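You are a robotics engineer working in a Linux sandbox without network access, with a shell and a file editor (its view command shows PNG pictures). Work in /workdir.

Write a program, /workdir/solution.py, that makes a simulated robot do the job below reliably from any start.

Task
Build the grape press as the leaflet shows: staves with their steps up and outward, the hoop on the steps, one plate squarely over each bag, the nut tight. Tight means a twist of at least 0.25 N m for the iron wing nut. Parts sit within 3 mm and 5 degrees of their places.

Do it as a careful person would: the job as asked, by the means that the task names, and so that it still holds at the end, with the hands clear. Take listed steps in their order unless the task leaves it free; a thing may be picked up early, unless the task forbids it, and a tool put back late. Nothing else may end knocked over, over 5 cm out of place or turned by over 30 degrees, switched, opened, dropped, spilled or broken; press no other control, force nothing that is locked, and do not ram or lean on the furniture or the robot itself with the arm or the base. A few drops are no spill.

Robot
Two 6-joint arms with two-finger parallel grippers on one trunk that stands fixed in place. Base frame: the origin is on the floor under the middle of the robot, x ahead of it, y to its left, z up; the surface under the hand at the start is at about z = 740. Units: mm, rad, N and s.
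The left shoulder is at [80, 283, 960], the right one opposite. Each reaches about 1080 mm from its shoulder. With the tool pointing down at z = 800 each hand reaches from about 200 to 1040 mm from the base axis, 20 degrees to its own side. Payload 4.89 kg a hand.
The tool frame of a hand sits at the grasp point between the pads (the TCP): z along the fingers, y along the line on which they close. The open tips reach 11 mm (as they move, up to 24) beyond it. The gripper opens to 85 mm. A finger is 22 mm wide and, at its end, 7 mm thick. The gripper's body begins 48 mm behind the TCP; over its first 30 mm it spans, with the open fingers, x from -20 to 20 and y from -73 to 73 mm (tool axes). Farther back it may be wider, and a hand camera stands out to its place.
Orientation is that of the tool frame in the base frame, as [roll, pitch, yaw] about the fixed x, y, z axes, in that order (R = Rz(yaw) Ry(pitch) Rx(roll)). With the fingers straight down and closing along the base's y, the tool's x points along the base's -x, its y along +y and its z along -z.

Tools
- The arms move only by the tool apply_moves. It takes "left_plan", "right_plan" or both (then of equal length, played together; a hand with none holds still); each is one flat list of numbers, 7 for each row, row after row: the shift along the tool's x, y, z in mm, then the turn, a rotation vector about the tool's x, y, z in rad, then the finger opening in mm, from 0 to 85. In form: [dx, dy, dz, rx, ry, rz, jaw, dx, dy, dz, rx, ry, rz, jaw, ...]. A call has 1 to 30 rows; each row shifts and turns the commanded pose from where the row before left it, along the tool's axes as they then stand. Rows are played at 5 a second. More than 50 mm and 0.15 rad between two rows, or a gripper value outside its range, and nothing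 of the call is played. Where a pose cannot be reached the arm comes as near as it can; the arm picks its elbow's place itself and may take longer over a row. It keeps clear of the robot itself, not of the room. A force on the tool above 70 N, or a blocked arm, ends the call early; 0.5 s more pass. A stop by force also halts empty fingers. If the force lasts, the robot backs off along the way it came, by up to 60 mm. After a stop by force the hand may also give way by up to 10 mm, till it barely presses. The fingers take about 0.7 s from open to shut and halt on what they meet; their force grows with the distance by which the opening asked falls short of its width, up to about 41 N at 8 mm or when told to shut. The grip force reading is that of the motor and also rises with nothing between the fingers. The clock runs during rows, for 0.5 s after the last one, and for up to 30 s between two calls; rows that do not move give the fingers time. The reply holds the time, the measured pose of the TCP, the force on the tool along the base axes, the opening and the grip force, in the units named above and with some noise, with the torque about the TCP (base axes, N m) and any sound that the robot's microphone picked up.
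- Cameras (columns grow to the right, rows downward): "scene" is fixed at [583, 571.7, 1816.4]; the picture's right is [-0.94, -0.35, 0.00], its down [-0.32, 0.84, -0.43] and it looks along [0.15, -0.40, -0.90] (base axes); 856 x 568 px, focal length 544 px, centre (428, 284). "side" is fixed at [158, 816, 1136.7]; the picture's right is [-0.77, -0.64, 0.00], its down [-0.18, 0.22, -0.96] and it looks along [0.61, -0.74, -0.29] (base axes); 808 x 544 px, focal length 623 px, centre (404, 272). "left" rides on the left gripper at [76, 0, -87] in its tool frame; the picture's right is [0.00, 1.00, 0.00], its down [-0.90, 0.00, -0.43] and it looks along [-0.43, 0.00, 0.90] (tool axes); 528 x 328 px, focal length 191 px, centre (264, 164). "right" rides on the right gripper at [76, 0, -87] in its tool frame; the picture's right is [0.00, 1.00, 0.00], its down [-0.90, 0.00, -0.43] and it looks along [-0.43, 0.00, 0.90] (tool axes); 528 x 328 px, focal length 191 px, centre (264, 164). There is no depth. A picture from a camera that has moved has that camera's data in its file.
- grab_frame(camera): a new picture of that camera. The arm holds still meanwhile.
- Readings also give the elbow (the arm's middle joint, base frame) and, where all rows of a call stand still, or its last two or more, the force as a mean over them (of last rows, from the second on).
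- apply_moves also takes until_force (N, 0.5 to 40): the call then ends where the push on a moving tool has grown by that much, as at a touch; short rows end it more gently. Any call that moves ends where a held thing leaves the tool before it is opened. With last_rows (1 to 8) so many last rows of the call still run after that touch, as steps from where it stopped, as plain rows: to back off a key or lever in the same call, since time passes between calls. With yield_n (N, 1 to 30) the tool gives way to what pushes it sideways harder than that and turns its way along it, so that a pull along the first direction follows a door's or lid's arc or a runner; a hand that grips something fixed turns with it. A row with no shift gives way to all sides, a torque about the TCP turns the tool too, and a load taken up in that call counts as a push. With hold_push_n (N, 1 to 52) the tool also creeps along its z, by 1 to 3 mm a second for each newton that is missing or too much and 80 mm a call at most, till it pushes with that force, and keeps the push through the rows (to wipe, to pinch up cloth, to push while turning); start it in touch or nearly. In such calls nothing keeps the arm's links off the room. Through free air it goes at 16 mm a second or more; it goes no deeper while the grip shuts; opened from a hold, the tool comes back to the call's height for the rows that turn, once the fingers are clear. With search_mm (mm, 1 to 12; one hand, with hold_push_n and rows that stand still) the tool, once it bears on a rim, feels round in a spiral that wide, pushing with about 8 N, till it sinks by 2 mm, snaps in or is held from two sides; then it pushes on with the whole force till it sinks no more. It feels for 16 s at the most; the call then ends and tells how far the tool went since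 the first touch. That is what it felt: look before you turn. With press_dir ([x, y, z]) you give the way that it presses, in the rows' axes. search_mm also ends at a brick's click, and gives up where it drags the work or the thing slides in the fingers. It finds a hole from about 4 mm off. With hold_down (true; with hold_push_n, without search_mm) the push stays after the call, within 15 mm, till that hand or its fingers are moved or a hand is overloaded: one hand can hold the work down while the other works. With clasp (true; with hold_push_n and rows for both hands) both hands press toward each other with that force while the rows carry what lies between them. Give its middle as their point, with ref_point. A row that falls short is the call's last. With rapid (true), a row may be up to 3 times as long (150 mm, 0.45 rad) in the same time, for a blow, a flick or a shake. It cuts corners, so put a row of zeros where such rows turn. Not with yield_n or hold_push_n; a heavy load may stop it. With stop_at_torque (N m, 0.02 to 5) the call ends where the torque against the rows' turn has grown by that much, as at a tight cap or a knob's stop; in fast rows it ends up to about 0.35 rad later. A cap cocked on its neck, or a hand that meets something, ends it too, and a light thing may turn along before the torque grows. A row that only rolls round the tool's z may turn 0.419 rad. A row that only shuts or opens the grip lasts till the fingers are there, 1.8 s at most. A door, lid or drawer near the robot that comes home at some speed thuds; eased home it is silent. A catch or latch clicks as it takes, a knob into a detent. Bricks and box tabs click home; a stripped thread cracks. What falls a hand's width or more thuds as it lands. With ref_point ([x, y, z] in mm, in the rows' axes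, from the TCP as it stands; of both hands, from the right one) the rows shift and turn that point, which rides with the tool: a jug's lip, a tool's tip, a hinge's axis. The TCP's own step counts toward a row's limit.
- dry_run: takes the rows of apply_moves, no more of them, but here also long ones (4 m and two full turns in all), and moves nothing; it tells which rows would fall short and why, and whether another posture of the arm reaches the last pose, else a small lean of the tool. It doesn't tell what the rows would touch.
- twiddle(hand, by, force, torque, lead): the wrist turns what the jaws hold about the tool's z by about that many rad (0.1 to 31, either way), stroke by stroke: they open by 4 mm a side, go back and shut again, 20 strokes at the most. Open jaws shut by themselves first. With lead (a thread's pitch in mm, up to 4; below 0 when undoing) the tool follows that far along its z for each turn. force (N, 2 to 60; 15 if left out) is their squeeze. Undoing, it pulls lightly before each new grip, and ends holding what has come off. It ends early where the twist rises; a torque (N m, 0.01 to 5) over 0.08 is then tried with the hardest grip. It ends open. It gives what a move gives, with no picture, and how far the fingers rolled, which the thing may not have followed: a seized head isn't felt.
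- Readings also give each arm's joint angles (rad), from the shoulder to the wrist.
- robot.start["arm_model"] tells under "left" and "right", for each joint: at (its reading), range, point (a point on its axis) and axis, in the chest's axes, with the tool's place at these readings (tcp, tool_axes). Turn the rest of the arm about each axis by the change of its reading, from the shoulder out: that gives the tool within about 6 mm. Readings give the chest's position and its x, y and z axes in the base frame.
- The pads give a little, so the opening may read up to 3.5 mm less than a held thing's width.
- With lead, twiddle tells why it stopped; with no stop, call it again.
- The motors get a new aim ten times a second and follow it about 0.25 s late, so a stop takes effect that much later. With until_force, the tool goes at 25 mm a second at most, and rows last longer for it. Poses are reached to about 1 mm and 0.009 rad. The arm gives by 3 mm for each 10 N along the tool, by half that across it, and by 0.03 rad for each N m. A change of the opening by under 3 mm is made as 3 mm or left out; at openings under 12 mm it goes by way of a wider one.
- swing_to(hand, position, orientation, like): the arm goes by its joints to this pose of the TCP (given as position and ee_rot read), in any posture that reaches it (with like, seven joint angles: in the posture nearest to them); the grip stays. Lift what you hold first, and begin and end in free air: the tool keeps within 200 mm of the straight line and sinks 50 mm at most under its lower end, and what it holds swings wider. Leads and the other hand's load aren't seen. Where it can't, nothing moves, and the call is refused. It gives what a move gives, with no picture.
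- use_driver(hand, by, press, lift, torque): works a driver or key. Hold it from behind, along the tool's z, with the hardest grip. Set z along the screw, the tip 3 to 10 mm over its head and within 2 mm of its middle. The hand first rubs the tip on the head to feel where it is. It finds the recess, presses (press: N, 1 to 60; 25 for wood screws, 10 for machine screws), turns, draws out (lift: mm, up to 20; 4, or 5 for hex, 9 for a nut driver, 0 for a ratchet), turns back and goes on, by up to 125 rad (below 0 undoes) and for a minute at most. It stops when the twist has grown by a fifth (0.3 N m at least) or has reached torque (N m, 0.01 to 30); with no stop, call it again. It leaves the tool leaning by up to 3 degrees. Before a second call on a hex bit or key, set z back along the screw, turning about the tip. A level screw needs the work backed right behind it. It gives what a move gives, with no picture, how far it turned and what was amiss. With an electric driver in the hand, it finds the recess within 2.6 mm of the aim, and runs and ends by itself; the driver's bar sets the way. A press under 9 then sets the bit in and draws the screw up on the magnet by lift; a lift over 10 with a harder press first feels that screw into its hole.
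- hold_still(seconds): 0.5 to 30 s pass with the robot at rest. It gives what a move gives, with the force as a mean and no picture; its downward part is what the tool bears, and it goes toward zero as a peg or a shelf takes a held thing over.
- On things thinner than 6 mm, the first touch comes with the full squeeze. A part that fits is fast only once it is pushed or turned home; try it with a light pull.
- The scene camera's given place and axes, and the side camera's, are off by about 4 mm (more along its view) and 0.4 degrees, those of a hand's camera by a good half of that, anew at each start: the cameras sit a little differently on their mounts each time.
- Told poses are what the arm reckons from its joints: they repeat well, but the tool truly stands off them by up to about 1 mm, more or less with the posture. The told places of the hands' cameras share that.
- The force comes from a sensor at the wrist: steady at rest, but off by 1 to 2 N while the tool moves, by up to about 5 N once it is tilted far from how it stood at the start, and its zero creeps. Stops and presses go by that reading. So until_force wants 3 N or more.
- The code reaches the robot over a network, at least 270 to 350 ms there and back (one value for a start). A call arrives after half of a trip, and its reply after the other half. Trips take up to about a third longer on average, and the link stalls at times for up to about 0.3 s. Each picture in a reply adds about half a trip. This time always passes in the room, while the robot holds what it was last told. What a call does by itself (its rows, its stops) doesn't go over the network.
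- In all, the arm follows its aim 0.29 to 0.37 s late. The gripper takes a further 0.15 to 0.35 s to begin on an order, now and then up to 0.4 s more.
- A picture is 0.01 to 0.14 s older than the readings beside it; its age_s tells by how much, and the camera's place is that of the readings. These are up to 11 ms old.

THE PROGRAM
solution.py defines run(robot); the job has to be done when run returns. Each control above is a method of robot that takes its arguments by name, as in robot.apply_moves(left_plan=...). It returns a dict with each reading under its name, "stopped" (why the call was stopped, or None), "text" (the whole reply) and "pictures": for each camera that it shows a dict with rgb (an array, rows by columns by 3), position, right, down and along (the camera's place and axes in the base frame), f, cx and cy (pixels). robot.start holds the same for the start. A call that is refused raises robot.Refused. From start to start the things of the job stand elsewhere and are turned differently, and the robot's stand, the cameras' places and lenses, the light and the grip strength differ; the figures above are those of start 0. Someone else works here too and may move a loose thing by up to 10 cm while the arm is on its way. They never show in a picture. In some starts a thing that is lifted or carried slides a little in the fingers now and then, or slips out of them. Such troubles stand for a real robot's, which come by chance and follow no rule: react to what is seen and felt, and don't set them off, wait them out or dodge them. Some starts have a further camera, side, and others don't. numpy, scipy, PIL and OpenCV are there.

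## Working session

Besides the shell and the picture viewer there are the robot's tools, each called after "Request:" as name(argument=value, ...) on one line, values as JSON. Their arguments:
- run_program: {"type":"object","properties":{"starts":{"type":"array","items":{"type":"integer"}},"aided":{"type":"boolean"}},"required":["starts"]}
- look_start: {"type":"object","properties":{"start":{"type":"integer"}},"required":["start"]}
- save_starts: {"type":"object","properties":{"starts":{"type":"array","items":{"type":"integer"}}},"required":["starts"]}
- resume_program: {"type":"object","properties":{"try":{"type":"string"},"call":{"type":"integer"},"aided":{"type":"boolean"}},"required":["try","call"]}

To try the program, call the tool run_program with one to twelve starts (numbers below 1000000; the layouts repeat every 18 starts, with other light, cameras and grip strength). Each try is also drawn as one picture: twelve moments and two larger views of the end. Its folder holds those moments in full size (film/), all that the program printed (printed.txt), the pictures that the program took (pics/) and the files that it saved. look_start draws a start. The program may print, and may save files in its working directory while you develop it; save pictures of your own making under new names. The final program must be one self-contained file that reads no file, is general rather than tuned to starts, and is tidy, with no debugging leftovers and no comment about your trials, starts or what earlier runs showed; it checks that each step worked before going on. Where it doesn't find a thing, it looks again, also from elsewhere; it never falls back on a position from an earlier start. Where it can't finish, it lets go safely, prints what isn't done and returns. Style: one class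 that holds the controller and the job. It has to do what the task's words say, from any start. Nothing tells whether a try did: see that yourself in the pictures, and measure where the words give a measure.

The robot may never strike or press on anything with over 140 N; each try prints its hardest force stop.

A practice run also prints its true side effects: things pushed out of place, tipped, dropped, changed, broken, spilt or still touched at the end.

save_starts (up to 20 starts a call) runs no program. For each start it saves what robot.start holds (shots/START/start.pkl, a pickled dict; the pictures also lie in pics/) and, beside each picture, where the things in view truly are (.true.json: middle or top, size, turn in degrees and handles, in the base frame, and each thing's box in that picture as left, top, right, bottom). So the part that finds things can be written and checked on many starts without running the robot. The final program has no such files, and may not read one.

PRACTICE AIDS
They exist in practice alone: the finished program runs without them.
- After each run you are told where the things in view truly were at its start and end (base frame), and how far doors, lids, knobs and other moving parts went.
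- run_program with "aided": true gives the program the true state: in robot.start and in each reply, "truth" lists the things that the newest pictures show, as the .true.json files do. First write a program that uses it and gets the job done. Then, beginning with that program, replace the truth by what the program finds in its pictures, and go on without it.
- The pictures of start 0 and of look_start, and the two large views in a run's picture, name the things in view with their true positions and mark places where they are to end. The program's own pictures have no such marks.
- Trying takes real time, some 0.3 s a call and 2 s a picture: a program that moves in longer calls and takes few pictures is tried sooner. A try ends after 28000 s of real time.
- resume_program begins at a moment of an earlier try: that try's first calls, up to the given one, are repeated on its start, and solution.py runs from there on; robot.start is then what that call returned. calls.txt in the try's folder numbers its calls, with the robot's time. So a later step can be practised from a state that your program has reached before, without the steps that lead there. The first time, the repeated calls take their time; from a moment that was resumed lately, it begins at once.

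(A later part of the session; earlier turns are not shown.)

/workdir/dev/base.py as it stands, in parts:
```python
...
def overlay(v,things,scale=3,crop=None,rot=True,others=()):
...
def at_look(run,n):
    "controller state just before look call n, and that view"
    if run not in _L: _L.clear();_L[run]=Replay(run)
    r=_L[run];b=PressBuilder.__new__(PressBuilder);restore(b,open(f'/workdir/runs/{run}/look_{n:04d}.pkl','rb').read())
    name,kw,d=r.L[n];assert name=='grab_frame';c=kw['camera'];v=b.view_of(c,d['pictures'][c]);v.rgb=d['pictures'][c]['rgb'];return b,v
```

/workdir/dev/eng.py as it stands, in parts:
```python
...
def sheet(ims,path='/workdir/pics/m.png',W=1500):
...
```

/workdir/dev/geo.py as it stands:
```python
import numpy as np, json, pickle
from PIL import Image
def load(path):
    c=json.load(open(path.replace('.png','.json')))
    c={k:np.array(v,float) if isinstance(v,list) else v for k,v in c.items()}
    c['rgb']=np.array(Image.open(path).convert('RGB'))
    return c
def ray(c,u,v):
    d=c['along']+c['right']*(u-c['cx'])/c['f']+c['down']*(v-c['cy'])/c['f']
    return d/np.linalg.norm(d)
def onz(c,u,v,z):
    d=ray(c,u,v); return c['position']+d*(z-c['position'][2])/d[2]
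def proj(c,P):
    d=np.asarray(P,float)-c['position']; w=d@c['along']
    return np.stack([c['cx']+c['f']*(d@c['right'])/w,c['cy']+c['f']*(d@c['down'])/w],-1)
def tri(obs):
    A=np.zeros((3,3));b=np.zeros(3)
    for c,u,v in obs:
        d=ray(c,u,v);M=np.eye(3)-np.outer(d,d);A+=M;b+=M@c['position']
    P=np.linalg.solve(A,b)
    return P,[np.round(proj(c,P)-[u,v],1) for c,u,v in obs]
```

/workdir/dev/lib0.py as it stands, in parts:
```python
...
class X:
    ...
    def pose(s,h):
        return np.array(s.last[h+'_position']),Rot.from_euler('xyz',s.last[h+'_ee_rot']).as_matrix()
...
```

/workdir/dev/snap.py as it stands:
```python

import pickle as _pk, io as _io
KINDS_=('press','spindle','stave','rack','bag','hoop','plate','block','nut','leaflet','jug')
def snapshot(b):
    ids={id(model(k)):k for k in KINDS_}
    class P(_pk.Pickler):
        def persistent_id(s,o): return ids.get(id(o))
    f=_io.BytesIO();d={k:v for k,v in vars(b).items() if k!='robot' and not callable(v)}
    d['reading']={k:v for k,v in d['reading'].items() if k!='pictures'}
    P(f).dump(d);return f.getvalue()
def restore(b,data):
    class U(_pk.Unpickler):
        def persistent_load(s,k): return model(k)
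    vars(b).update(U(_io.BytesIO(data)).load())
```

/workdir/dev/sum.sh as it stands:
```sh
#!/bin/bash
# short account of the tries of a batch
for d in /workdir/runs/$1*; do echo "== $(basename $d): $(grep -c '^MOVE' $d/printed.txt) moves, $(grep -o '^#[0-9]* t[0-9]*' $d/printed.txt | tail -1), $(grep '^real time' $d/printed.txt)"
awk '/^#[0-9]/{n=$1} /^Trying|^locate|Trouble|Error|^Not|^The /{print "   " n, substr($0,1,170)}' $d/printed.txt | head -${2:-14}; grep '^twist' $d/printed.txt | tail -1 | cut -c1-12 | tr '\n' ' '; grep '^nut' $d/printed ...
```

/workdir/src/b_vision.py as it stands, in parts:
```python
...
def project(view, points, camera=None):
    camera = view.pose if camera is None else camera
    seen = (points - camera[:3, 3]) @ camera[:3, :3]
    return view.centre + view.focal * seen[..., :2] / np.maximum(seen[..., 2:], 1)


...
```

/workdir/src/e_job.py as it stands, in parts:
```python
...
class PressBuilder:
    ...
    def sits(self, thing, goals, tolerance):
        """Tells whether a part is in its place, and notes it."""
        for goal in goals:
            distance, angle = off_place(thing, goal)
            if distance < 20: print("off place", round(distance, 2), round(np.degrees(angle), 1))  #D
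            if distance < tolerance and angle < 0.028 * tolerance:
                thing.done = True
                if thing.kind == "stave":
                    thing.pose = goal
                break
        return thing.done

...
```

Request:
run_program(starts=[10,12,14,15], aided=true)

```text
start 10: the program ran to its end; ended at 651 s after 243 calls; force stops 0; side effects: none; picture: runs/017_start10/film.png
truly, at the start (base frame, mm): stave middle [499.0, 175.0, 796.0], turned -167.0 degrees; stave middle [544.0, 186.0, 796.0], turned -167.0 degrees; stave middle [589.0, 196.0, 796.0], turned -167.0 degrees; stave middle [633.0, 207.0, 796.0], turned -167.0 degrees; stave middle [678.0, 218.0, 796.0], turned -167.0 degrees; stave middle [723.0, 228.0, 796.0], turned -167.0 degrees; stave middle [556.0, -112.0, 796.0], turned -168.0 degrees; stave middle [601.0, -102.0, 796.0], turned -168.0 degrees; stave middle [646.0, -93.0, 796.0], turned -168.0 degrees; stave middle [691.0, -84.0, 796.0], turned -168.0 degrees; stave middle [736.0, -75.0, 796.0], turned -168.0 degrees; stave middle [781.0, -65.0, 796.0], turned -168.0 degrees; iron hoop middle [718.0, 398.0, 748.0], turned -174.0 degrees; grape bag middle [524.0, 365.0, 765.0], turned 72.0 degrees; half plate middle [662.0, -311.0, 759.0], turned 84.0 degrees; grape bag middle [548.0, -237.0, 765.0], turned -113.0 degrees
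truly, at the end (base frame, mm): stave middle [499.0, 175.0, 796.0], turned -167.0 degrees; stave middle [544.0, 186.0, 796.0], turned -167.0 degrees; stave middle [589.0, 196.0, 796.0], turned -167.0 degrees; stave middle [633.0, 207.0, 796.0], turned -167.0 degrees; stave middle [723.0, 70.0, 835.0], turned 15.0 degrees; stave middle [704.0, 104.0, 835.0], turned 45.0 degrees; stave middle [556.0, -112.0, 796.0], turned -168.0 degrees; stave middle [601.0, -102.0, 796.0], turned -168.0 degrees; stave middle [646.0, -93.0, 796.0], turned -168.0 degrees; stave middle [721.0, -97.0, 769.0], turned 95.0 degrees; stave middle [704.0, -4.0, 835.0], turned -45.0 degrees; stave middle [723.0, 31.0, 835.0], turned -15.0 degrees; iron hoop middle [718.0, 398.0, 748.0], turned -174.0 degrees; grape bag middle [610.0, 50.0, 810.0], turned 89.0 degrees; half plate middle [662.0, -311.0, 759.0], turned 84.0 degrees; grape bag middle [691.0, 51.0, 810.0], turned -89.0 degrees

start 12: the program ran to its end; ended at 592 s after 188 calls; force stops 0; side effects: press bag1 is still touched; picture: runs/017_start12/film.png
truly, at the start (base frame, mm): stave middle [586.0, 172.0, 796.0], turned 167.0 degrees; stave middle [631.0, 161.0, 796.0], turned 167.0 degrees; stave middle [676.0, 151.0, 796.0], turned 167.0 degrees; stave middle [720.0, 140.0, 796.0], turned 167.0 degrees; stave middle [765.0, 129.0, 796.0], turned 167.0 degrees; stave middle [810.0, 119.0, 796.0], turned 167.0 degrees; stave middle [543.0, -157.0, 796.0], turned 176.0 degrees; stave middle [589.0, -160.0, 796.0], turned 176.0 degrees; stave middle [635.0, -163.0, 796.0], turned 176.0 degrees; stave middle [681.0, -166.0, 796.0], turned 176.0 degrees; stave middle [726.0, -169.0, 796.0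], turned 176.0 degrees; stave middle [772.0, -172.0, 796.0], turned 176.0 degrees; iron hoop middle [747.0, 466.0, 748.0], turned -180.0 degrees; grape bag middle [655.0, 284.0, 765.0], turned -7.0 degrees; half plate middle [653.0, -316.0, 759.0], turned -86.0 degrees; grape bag middle [635.0, -496.0, 765.0], turned 7.0 degrees
truly, at the end (base frame, mm): stave middle [586.0, 172.0, 796.0], turned 167.0 degrees; stave middle [631.0, 161.0, 796.0], turned 167.0 degrees; stave middle [676.0, 151.0, 796.0], turned 167.0 degrees; stave middle [720.0, 140.0, 796.0], turned 167.0 degrees; stave middle [765.0, 129.0, 796.0], turned 167.0 degrees; stave middle [810.0, 119.0, 796.0], turned 167.0 degrees; stave middle [543.0, -157.0, 796.0], turned 176.0 degrees; stave middle [589.0, -160.0, 796.0], turned 176.0 degrees; stave middle [635.0, -163.0, 796.0], turned 176.0 degrees; stave middle [681.0, -166.0, 796.0], turned 176.0 degrees; stave middle [726.0, -169.0, 796.0], turned 176.0 degrees; stave middle [772.0, -172.0, 796.0], turned 176.0 degrees; iron hoop middle [747.0, 466.0, 748.0], turned -180.0 degrees; grape bag middle [740.0, 0.0, 810.0], turned -90.0 degrees; half plate middle [653.0, -316.0, 759.0], turned -86.0 degrees; grape bag middle [529.0, 4.0, 762.0], turned 60.0 degrees

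start 14: the program ran to its end; ended at 400 s after 161 calls; force stops 0; side effects: none; picture: runs/017_start14/film.png
truly, at the start (base frame, mm): stave middle [591.0, 260.0, 796.0], turned 167.0 degrees; stave middle [636.0, 249.0, 796.0], turned 167.0 degrees; stave middle [681.0, 239.0, 796.0], turned 167.0 degrees; stave middle [726.0, 228.0, 796.0], turned 167.0 degrees; stave middle [770.0, 217.0, 796.0], turned 167.0 degrees; stave middle [815.0, 207.0, 796.0], turned 167.0 degrees; stave middle [550.0, -87.0, 796.0], turned -174.0 degrees; stave middle [596.0, -83.0, 796.0], turned -174.0 degrees; stave middle [642.0, -78.0, 796.0], turned -174.0 degrees; stave middle [687.0, -73.0, 796.0], turned -174.0 degrees; stave middle [733.0, -68.0, 796.0], turned -174.0 degrees; stave middle [779.0, -63.0, 796.0], turned -174.0 degrees; iron hoop middle [788.0, 430.0, 748.0], turned -94.0 degrees; grape bag middle [603.0, 496.0, 765.0], turned 89.0 degrees; half plate middle [694.0, -209.0, 759.0], turned -107.0 degrees; grape bag middle [587.0, -238.0, 765.0], turned 76.0 degrees
truly, at the end (base frame, mm): stave middle [591.0, 260.0, 796.0], turned 167.0 degrees; stave middle [636.0, 249.0, 796.0], turned 167.0 degrees; stave middle [681.0, 239.0, 796.0], turned 167.0 degrees; stave middle [726.0, 228.0, 796.0], turned 167.0 degrees; stave middle [770.0, 217.0, 796.0], turned 167.0 degrees; stave middle [815.0, 207.0, 796.0], turned 167.0 degrees; stave middle [550.0, -87.0, 796.0], turned -174.0 degrees; stave middle [596.0, -83.0, 796.0], turned -174.0 degrees; stave middle [642.0, -78.0, 796.0], turned -174.0 degrees; stave middle [687.0, -73.0, 796.0], turned -174.0 degrees; stave middle [733.0, -68.0, 796.0], turned -174.0 degrees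; stave middle [779.0, -63.0, 796.0], turned -174.0 degrees; iron hoop middle [788.0, 430.0, 748.0], turned -94.0 degrees; grape bag middle [741.0, 100.0, 810.0], turned -90.0 degrees; half plate middle [694.0, -209.0, 759.0], turned -107.0 degrees; grape bag middle [537.0, 83.0, 762.0], turned 103.0 degrees

start 15: the program ran to its end; ended at 1064 s after 410 calls; force stops 0; side effects: press stave6 is still touched; picture: runs/017_start15/film.png
truly, at the start (base frame, mm): stave middle [667.0, 285.0, 796.0], turned 161.0 degrees; stave middle [711.0, 270.0, 796.0], turned 161.0 degrees; stave middle [754.0, 254.0, 796.0], turned 161.0 degrees; stave middle [798.0, 239.0, 796.0], turned 161.0 degrees; stave middle [841.0, 224.0, 796.0], turned 161.0 degrees; stave middle [884.0, 208.0, 796.0], turned 161.0 degrees; stave middle [568.0, -74.0, 796.0], turned 164.0 degrees; stave middle [612.0, -87.0, 796.0], turned 164.0 degrees; stave middle [657.0, -99.0, 796.0], turned 164.0 degrees; stave middle [701.0, -112.0, 796.0], turned 164.0 degrees; stave middle [745.0, -124.0, 796.0], turned 164.0 degrees; stave middle [789.0, -137.0, 796.0], turned 164.0 degrees; iron hoop middle [754.0, 518.0, 748.0], turned 165.0 degrees; grape bag middle [554.0, 417.0, 765.0], turned -99.0 degrees; half plate middle [751.0, -471.0, 759.0], turned -180.0 degrees; grape bag middle [593.0, -276.0, 765.0], turned 118.0 degrees
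truly, at the end (base frame, mm): stave middle [720.0, 123.0, 835.0], turned 75.0 degrees; stave middle [711.0, 270.0, 796.0], turned 161.0 degrees; stave middle [754.0, 254.0, 796.0], turned 161.0 degrees; stave middle [774.0, 69.0, 835.0], turned 16.0 degrees; stave middle [754.0, 104.0, 835.0], turned 45.0 degrees; stave middle [884.0, 208.0, 796.0], turned 161.0 degrees; stave middle [668.0, -10.0, 829.0], turned -107.0 degrees; stave middle [612.0, -87.0, 796.0], turned 164.0 degrees; stave middle [657.0, -99.0, 796.0], turned 164.0 degrees; stave middle [720.0, -24.0, 835.0], turned -75.0 degrees; stave middle [754.0, -4.0, 835.0], turned -45.0 degrees; stave middle [774.0, 30.0, 835.0], turned -15.0 degrees; iron hoop middle [754.0, 518.0, 748.0], turned 165.0 degrees; grape bag middle [741.0, 51.0, 810.0], turned -90.0 degrees; half plate middle [751.0, -471.0, 759.0], turned -180.0 degrees; grape bag middle [661.0, 51.0, 810.0], turned 91.0 degrees
```

```bash
cd /workdir && dev/sum.sh 017 40
```

```text
== 017_start10: 16 moves, #242 t650, real time 829 cpu 43
   #141 The dev drop stave 20/27 at [ 25. -87. 133.]
   #141 Trying again, as dev drop.
   #151 locate stave 0.57 [ 736.52 -115.86  795.9 ] [-0.28  0.3   0.91] [0.84 0.53 0.08] spot [674.53 -37.19 814.3 ]
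   #154 Trying again, as the stave is not where it was.
   #163 locate stave 0.54 [ 739.08 -121.37  806.28] [-0.16  0.09  0.98] [-0.88 -0.47 -0.1 ] spot [ 736.52 -115.86  755.3 ]
   #166 Trying again, as the stave is not where it was.
   #174 locate stave 0.59 [ 741.   -122.25  793.46] [-0.1   0.06  0.99] [0.84 0.53 0.06] spot [ 739.08 -121.37  755.3 ]
   #176 Trying again, as the stave is not where it was.
   #185 locate stave 0.59 [ 739.66 -121.97  806.12] [-0.15  0.07  0.99] [-0.88 -0.47 -0.1 ] spot [ 741.   -122.25  755.3 ]
   #188 Trying again, as the stave is not where it was.
   #196 locate stave 0.65 [ 734.71 -124.75  808.69] [0.05 0.17 0.99] [ 0.83  0.54 -0.13] spot [ 739.66 -121.97  755.3 ]
   #198 Trying again, as the stave is not where it was.
   #207 locate stave 0.58 [ 738.66 -122.08  807.73] [-0.17  0.06  0.98] [-0.87 -0.48 -0.12] spot [ 734.71 -124.75  755.3 ]
   #210 Trying again, as the stave is not where it was.
   #218 locate stave 0.58 [ 739.06 -121.9   808.39] [-0.14  0.05  0.99] [-0.83 -0.56 -0.09] spot [ 738.66 -122.08  755.3 ]
   #221 Trying again, as the stave is not where it was.
   #229 locate stave 0.57 [ 739.34 -121.68  806.89] [-0.15  0.07  0.99] [-0.87 -0.48 -0.1 ] spot [ 739.06 -121.9   755.3 ]
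   #232 Trying again, as the stave is not where it was.
   #240 locate stave 0.56 [ 739.13 -122.12  807.52] [-0.14  0.05  0.99] [-0.82 -0.57 -0.09] spot [ 739.34 -121.68  755.3 ]
   #243 Trying again, as the stave is not where it was.
   #243     raise Trouble(f"a {kind} is not in its place")
   #243 <run_path>.Trouble: a stave is not in its place
== 017_start12: 12 moves, #188 t592, real time 720 cpu 81
   #39 The dev drop bag 5/34 at [ -7. 280. 128.]
   #39 Trying again, as dev drop.
   #49 locate bag 0.83 [720.69 272.95 765.  ] [0. 0. 1.] [-0.02  1.    0.  ] spot [693.47 280.28 755.3 ]
   #77 The dev drop bag 21/32 at [-104.  -37.  231.]
   #77 Trying again, as dev drop.
   #87 locate bag 0.71 [514.43 -20.38 787.67] [-0.49 -0.86  0.12] [ 0.79 -0.5  -0.35] spot [596.41 -37.34 813.3 ]
   #90 Trying again, as the bag is not where it was.
   #99 locate bag 0.63 [525.2    1.24 787.63] [-0.02  0.38  0.92] [-0.85  0.48 -0.21] spot [514.43 -20.38 755.3 ]
   #102 Trying again, as the bag is not where it was.
   #111 locate bag 0.58 [527.89   3.4  777.48] [-0.09  0.26  0.96] [-0.84  0.49 -0.22] spot [525.2    1.24 755.3 ]
   #114 Trying again, as the bag is not where it was.
   #123 locate bag 0.58 [522.04  -0.88 770.22] [ 0.27 -0.13  0.95] [-0.8   0.52  0.29] spot [527.89   3.4  755.3 ]
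   #126 Trying again, as the bag is not where it was.
   #134 locate bag 0.64 [525.89   2.92 776.15] [-0.24  0.21  0.95] [-0.81  0.49 -0.31] spot [522.04  -0.88 755.3 ]
   #137 Trying again, as the bag is not where it was.
   #146 locate bag 0.61 [527.95   3.32 778.82] [-0.04  0.34  0.94] [-0.85  0.48 -0.21] spot [525.89   2.92 755.3 ]
   #149 Trying again, as the bag is not where it was.
   #158 locate bag 0.58 [527.62   3.84 768.22] [-0.12  0.3   0.95] [-0.84  0.48 -0.26] spot [527.95   3.32 755.3 ]
   #161 Trying again, as the bag is not where it was.
   #170 locate bag 0.61 [529.51   6.13 778.92] [-0.06  0.33  0.94] [-0.85  0.48 -0.22] spot [527.62   3.84 755.3 ]
   #173 Trying again, as the bag is not where it was.
   #182 locate bag 0.61 [526.36   3.07 773.48] [-0.25  0.2   0.95] [-0.81  0.49 -0.32] spot [529.51   6.13 755.3 ]
   #188 Trying again, as the fingers did not close on the bag.
   #188     raise Trouble(f"a {kind} is not in its place")
   #188 <run_path>.Trouble: a bag is not in its place
== 017_start14: 6 moves, #160 t399, real time 485 cpu 27
   #55 locate bag 0.73 [740.35  99.98 811.75] [0. 0. 1.] [1.   0.01 0.  ] spot [740.15  97.71 800.3 ]
   #64 The dev drop bag 1/2 at [ 40.   0. 105.]
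   #64 Trying again, as dev drop.
   #75 locate bag 0.73 [742.34  99.24 811.45] [0. 0. 1.] [ 1.   -0.01  0.  ] spot [739.36  99.45 800.3 ]
   #99 locate bag 0.72 [740.22 100.89 811.93] [0. 0. 1.] [1.   0.02 0.  ] spot [741.3   99.77 800.3 ]
   #123 locate bag 0.71 [741.25  99.63 812.54] [0. 0. 1.] [1. 0. 0.] spot [740.58  97.88 800.3 ]
   #150 The dev drop bag 20/31 at [-98. -42. 231.]
   #150 Trying again, as dev drop.
   #161 locate bag 0.6 [533.84  86.16 772.36] [0.44 0.12 0.89] [-0.87 -0.2   0.45] spot [601.48  57.59 813.3 ]
   #161 Trying again, as no grip takes a part to its place.
   #161 Trying again, as no grip takes a part to its place.
   #161 Trying again, as no grip takes a part to its place.
   #161 Trying again, as no grip takes a part to its place.
   #161 Trying again, as no grip takes a part to its place.
   #161 Trying again, as no grip takes a part to its place.
   #161 Trying again, as no grip takes a part to its place.
   #161 Trying again, as no grip takes a part to its place.
   #161 Trying again, as no grip takes a part to its place.
   #161     raise Trouble(f"a {kind} is not in its place")
   #161 <run_path>.Trouble: a bag is not in its place
== 017_start15: 21 moves, #410 t1063, real time 1432 cpu 82
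   #39 The dev drop bag 25/33 at [ 58.  59. 173.]
   #39 Trying again, as dev drop.
   #50 locate bag 0.75 [762.82 118.73 821.32] [ 0.   -0.13  0.99] [ 0.98 -0.2  -0.03] spot [758.01 108.07 814.3 ]
   #75 locate bag 0.72 [741.41  52.22 813.01] [0. 0. 1.] [1.   0.02 0.  ] spot [740.53  51.7  800.3 ]
   #150 locate stave 0.88 [774.41  70.62 834.44] [0. 0. 1.] [0.96 0.28 0.  ] spot [773.96  70.87 800.3 ]
   #176 The dev drop stave 21/28 at [ 90.  91. 142.]
   #176 Trying again, as dev drop.
   #186 locate stave 0.86 [789.75 138.84 790.  ] [0. 0. 1.] [0.61 0.79 0.  ] spot [790.41 139.89 755.3 ]
   #242 locate stave 0.86 [720.74 124.23 835.87] [0. 0. 1.] [0.25 0.97 0.  ] spot [720.93 124.74 811.5 ]
   #252 The dev drop stave 20/28 at [-56. -90. 169.]
   #252 Trying again, as dev drop.
   #263 locate stave 0.64 [668.53 -10.69 835.24] [0.35 0.45 0.82] [ 0.91  0.03 -0.4 ] spot [644.06 -40.56 813.3 ]
   #266 Trying again, as the stave is not where it was.
   #275 locate stave 0.79 [669.59  -9.17 828.5 ] [0.4  0.54 0.74] [ 0.75  0.28 -0.61] spot [668.53 -10.69 839.9 ]
   #279 Trying again, as the stave is not where it was.
   #289 locate stave 0.86 [670.9   -8.5  828.59] [0.43 0.6  0.68] [ 0.44  0.52 -0.73] spot [669.59  -9.17 845.3 ]
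   #296 Trying again, as the fingers did not close on the stave.
   #308 locate stave 0.86 [670.31  -8.52 827.25] [0.43 0.61 0.67] [ 0.4   0.54 -0.74] spot [670.44  -8.84 845.3 ]
   #315 Trying again, as the fingers did not close on the stave.
   #327 locate stave 0.84 [671.47  -8.44 827.09] [0.45 0.6  0.66] [ 0.42  0.51 -0.75] spot [670.34  -8.22 845.3 ]
   #334 Trying again, as the fingers did not close on the stave.
   #346 locate stave 0.89 [670.16  -9.25 824.12] [0.45 0.63 0.64] [ 0.41  0.49 -0.77] spot [671.42  -8.2  846.55]
   #353 Trying again, as the fingers did not close on the stave.
   #365 locate stave 0.9 [669.95  -8.7  824.36] [0.44 0.63 0.64] [ 0.39  0.51 -0.77] spot [670.32  -8.83 845.3 ]
   #372 Trying again, as the fingers did not close on the stave.
   #384 locate stave 0.81 [671.98  -8.6  824.78] [0.46 0.61 0.64] [ 0.41  0.5  -0.76] spot [670.09  -8.23 845.3 ]
   #391 Trying again, as the fingers did not close on the stave.
   #403 locate stave 0.87 [671.51  -8.54 824.7 ] [0.46 0.62 0.64] [ 0.4   0.5  -0.77] spot [671.82  -8.72 846.55]
   #410 Trying again, as the fingers did not close on the stave.
   #410     raise Trouble(f"a {kind} is not in its place")
   #410 <run_path>.Trouble: a stave is not in its place
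```

```bash
cd /workdir/dev && cat >> base.py <<'E'
def locate_case(run,n):
    "state and the views of the locate whose last look is the last one up to call n"
    fs=[int(f[-8:-4]) for f in sorted(glob.glob(f'/workdir/runs/{run}/look_*.pkl'))];fs=[k for k in fs if k<=n][-4:]
    vs=[]
    for k in fs:
        b,v=at_look(run,k)
        if any(t.pose[2,3]<100 for t in b.things): vs.append(v)
    t=[t for t in b.things if t.pose[2,3]<100][0]
    return b,t,vs
def show(vs,things,at,others=(),size=55,sc=3.6):
    ims=[]
    for v in vs:
        c=project(v,np.array([at],float))[0];c=np.clip(c,size,np.array([528,328])-size)
        ims.append(overlay(v,things,sc,(c[0]-size,c[1]-size,c[0]+size,c[1]+size),rot=False,others=others))
    return ims
E
python - <<'E'
exec(open('/workdir/dev/base.py').read())
ims=[]
for run,n,at in (('017_start10',151,(721,-97,769)),('017_start12',87,(529,4,762)),('017_start14',161,(537,83,762)),('017_start15',289,(670,-10,829))):
    b,t,vs=locate_case(run,n);ims+=show(vs,[],at);print(len(vs))
sheet(ims,W=1600)
E
```

```text
4
4
4
4
```

View /workdir/pics/m.png

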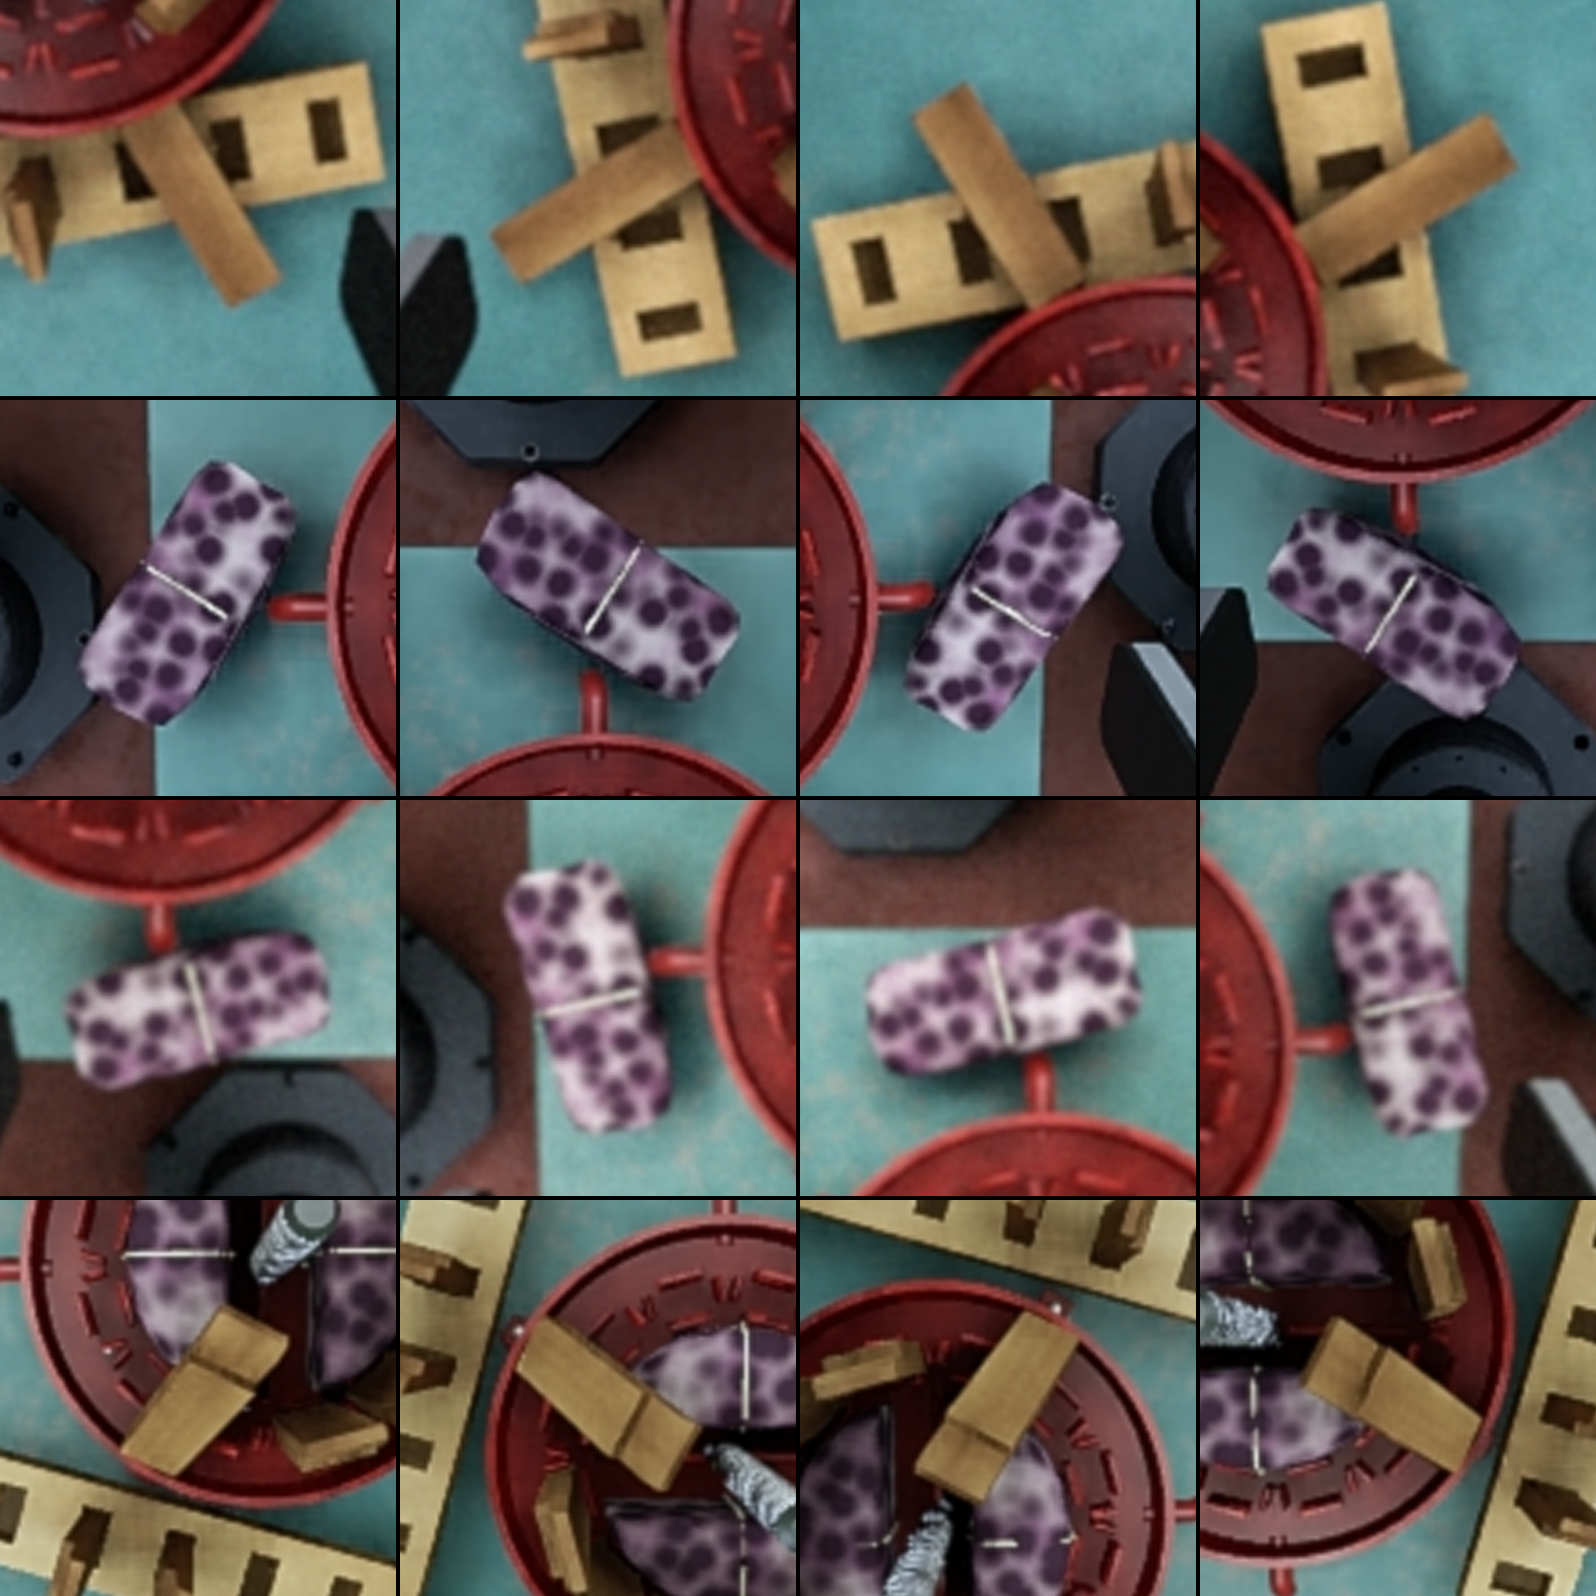

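```bash
cd /workdir && awk '/^#[0-9]/{n=substr($1,2)+0} n>=289&&n<=298' runs/017_start15/printed.txt | grep -v guess | cut -c1-190; echo;  awk '/^#[0-9]/{n=substr($1,2)+0} n>=44&&n<=64' runs/017_start14/printed.txt | grep -v "^#" | cut -c1-170; grep "^off place\|^==== STEP" runs/017_start1[0245]/printed.txt | cut -d: -f2 | sed 's/==== STEP \(..\).*/| \1/; s/off place//' | tr '\n' ' '
```

```text
#289 grab_frame right
locate stave 0.86 [670.9   -8.5  828.59] [0.43 0.6  0.68] [ 0.44  0.52 -0.73] spot [669.59  -9.17 845.3 ]
off place 19.93 158.1
MOVE stave left [649.44 -38.41 794.75] [ 620.43 -190.81  740.  ] w 28 grip [-12.79   0.    36.79] [ 0.71  0.   -0.71] cam [-0.71  0.   -0.71] cost 3.17 False
#290 t718 r n28 [ 430.9 -479.8 1110.3] F [0.2, 1.0, 0.8] w 85.3 0.0   
#291 t723 l n19 [626.6  11.4 893.6] F [0.2, 0.4, 0.5] w 43.2 0.1   
#292 t724 l n5 [658.  -20.4 878.7] F [-1.4, 0.4, 0.7] w 43.2 0.1   
#293 grab_frame left
confirm stave 0.64 0.64 127 [2.31 0.01]
#294 t727 l n2 [659.5 -20.2 869.2] F [-0.9, 0.0, -0.5] w 43.2 0.1   
#295 t729 l n4 [659.3 -22.4 826.9] F [-1.0, 0.2, 0.4] w 43.2 0.0 {'until_force': 8}  
#296 t732 l n1 [658.1 -21.6 827.1] F [-5.9, 5.6, 1.7] w 31.6 43.8   left_mean force: [-4.53, 4.04, 1.34] | right_mean force: [-0.13, 0.63, 0.19]
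Trying again, as the fingers did not close on the stave.
#297 t734 l n1 [658.  -21.5 827.2] F [-0.8, 0.3, 0.4] w 37.1 0.0   left_mean force: [-0.88, 0.44, 0.47] | right_mean force: [-0.07, 0.68, 0.23]
#298 t735 l n5 [659.4 -20.2 877. ] F [-0.8, 0.8, -0.5] w 37.1 0.1   

confirm bag 0.67 0.67 92 [2.33 0.  ]
off place 1.68 0.3
   guess [  0.59   0.73   0.93 382.61] [740.3 100.  811.8] [-0.04 -0.01 -1.  ] [ 1.    0.01 -0.04]
   guess [  0.59   0.71   0.91 378.98] [740.9  99.6 811.6] [-0.01  0.05  1.  ] [1.   0.02 0.01]
   guess [  0.53   0.73   0.91 382.62] [740.3 100.1 811.8] [ 0.04 -0.01  1.  ] [ 1.    0.01 -0.04]
   guess [  0.5    0.74   0.91 382.53] [740.4 100.  811.8] [0.03 0.03 1.  ] [ 1.    0.01 -0.03]
   guess [  0.52   0.73   0.9  394.14] [740.6  99.8 812.8] [0.02 0.22 0.97] [ 1.    0.02 -0.03]
   guess [  0.53   0.73   0.9  378.96] [741.   99.8 812.2] [ 0.02 -0.03 -1.  ] [1.   0.02 0.02]
locate bag 0.73 [740.35  99.98 811.75] [0. 0. 1.] [1.   0.01 0.  ] spot [740.15  97.71 800.3 ]
off place 2.28 0.9
MOVE bag left [700.35  99.5  786.75] [699.2  99.2 785. ] w 43 grip [ 39.7  -28.46  40.29] [-0.    0.21 -0.98] cam [-0.    0.98  0.21] cost 4.44 True
confirm bag 0.68 0.68 93 [0.61 0.01]
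The dev drop bag 1/2 at [ 40.   0. 105.]
Trying again, as dev drop.
| ba  1.55 0.7 | ba  0.59 0.7 | st  1.07 0.6 | st  1.38 0.5 | st  0.55 0.5 | st  0.66 0.1 | st | ba  0.75 0.2 | ba | ba  1.68 0.3  2.28 0.9  3.47 0.6  2.22 0.7  2.83 1.2  1.84 0.8  3.31 0.4  1.44 1.1 | ba | ba  2.54 0.3  4.4 1.2  1.41 1.0 | ba  0.38 0.6 | st  0.31 0.3 | st  1.96 2.4  1.77 1.0 | st  0.34 0.3 | st  1.0 0.6 | st  0.33 0.2 | st  1.8 1.5  1.53 0.3 | st  18.48 116.3  19.93 158.1 
```

```bash
cd /workdir && ls && cat build.sh && wc -l src/*.py dev/*.py && ls runs
```

```text
__pycache__
build.sh
dev
pics
runs
shots
solution.py
src
src_v1
start0
#!/bin/bash
# ./build.sh [final | extra dev files]
cd /workdir
if [ "$1" = final ]; then cat src/*.py | grep -v '#D$' > solution.py; else cat src/*.py dev/snap.py dev/hook.py "$@" > solution.py; fi
python -m py_compile solution.py && wc -l solution.py
   250 src/a_shapes.py
   358 src/b_vision.py
   163 src/c_arm.py
   186 src/d_grips.py
   588 src/e_job.py
    86 dev/base.py
    97 dev/eng.py
    95 dev/fit0.py
    23 dev/fit_bag.py
    15 dev/fit_bag2.py
    21 dev/geo.py
    30 dev/grip0.py
    47 dev/hook.py
    41 dev/lib0.py
    38 dev/meas.py
    10 dev/mkres.py
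    17 dev/mont.py
     5 dev/res.py
    14 dev/snap.py
    13 dev/t_bag.py
    20 dev/t_cal.py
    13 dev/t_cal2.py
    27 dev/t_clear.py
    16 dev/t_col.py
    37 dev/t_find.py
    12 dev/t_hover.py
     7 dev/t_look.py
    11 dev/t_plan.py
    28 dev/t_search.py
    13 dev/t_slide.py
    11 dev/t_x.py
    30 dev/x_drop.py
    13 dev/x_ins.py
     9 dev/x_nut.py
    35 dev/x_nut2.py
    27 dev/x_nut3.py
  2406 total
002_start1
003_start0
004_start0
005_start0
006_start0
006_start1
007_start0
008_start1
008_start11
008_start13
008_start16
008_start2
008_start5
008_start6
008_start9
009_start0
009_start2
010_start0
011_start0
011_start16
011_start2
011_start9
012_start16
012_start2
013_start16
014_start16
015_start16
016_start3
016_start4
016_start7
016_start8
017_start10
017_start12
017_start14
017_start15
```

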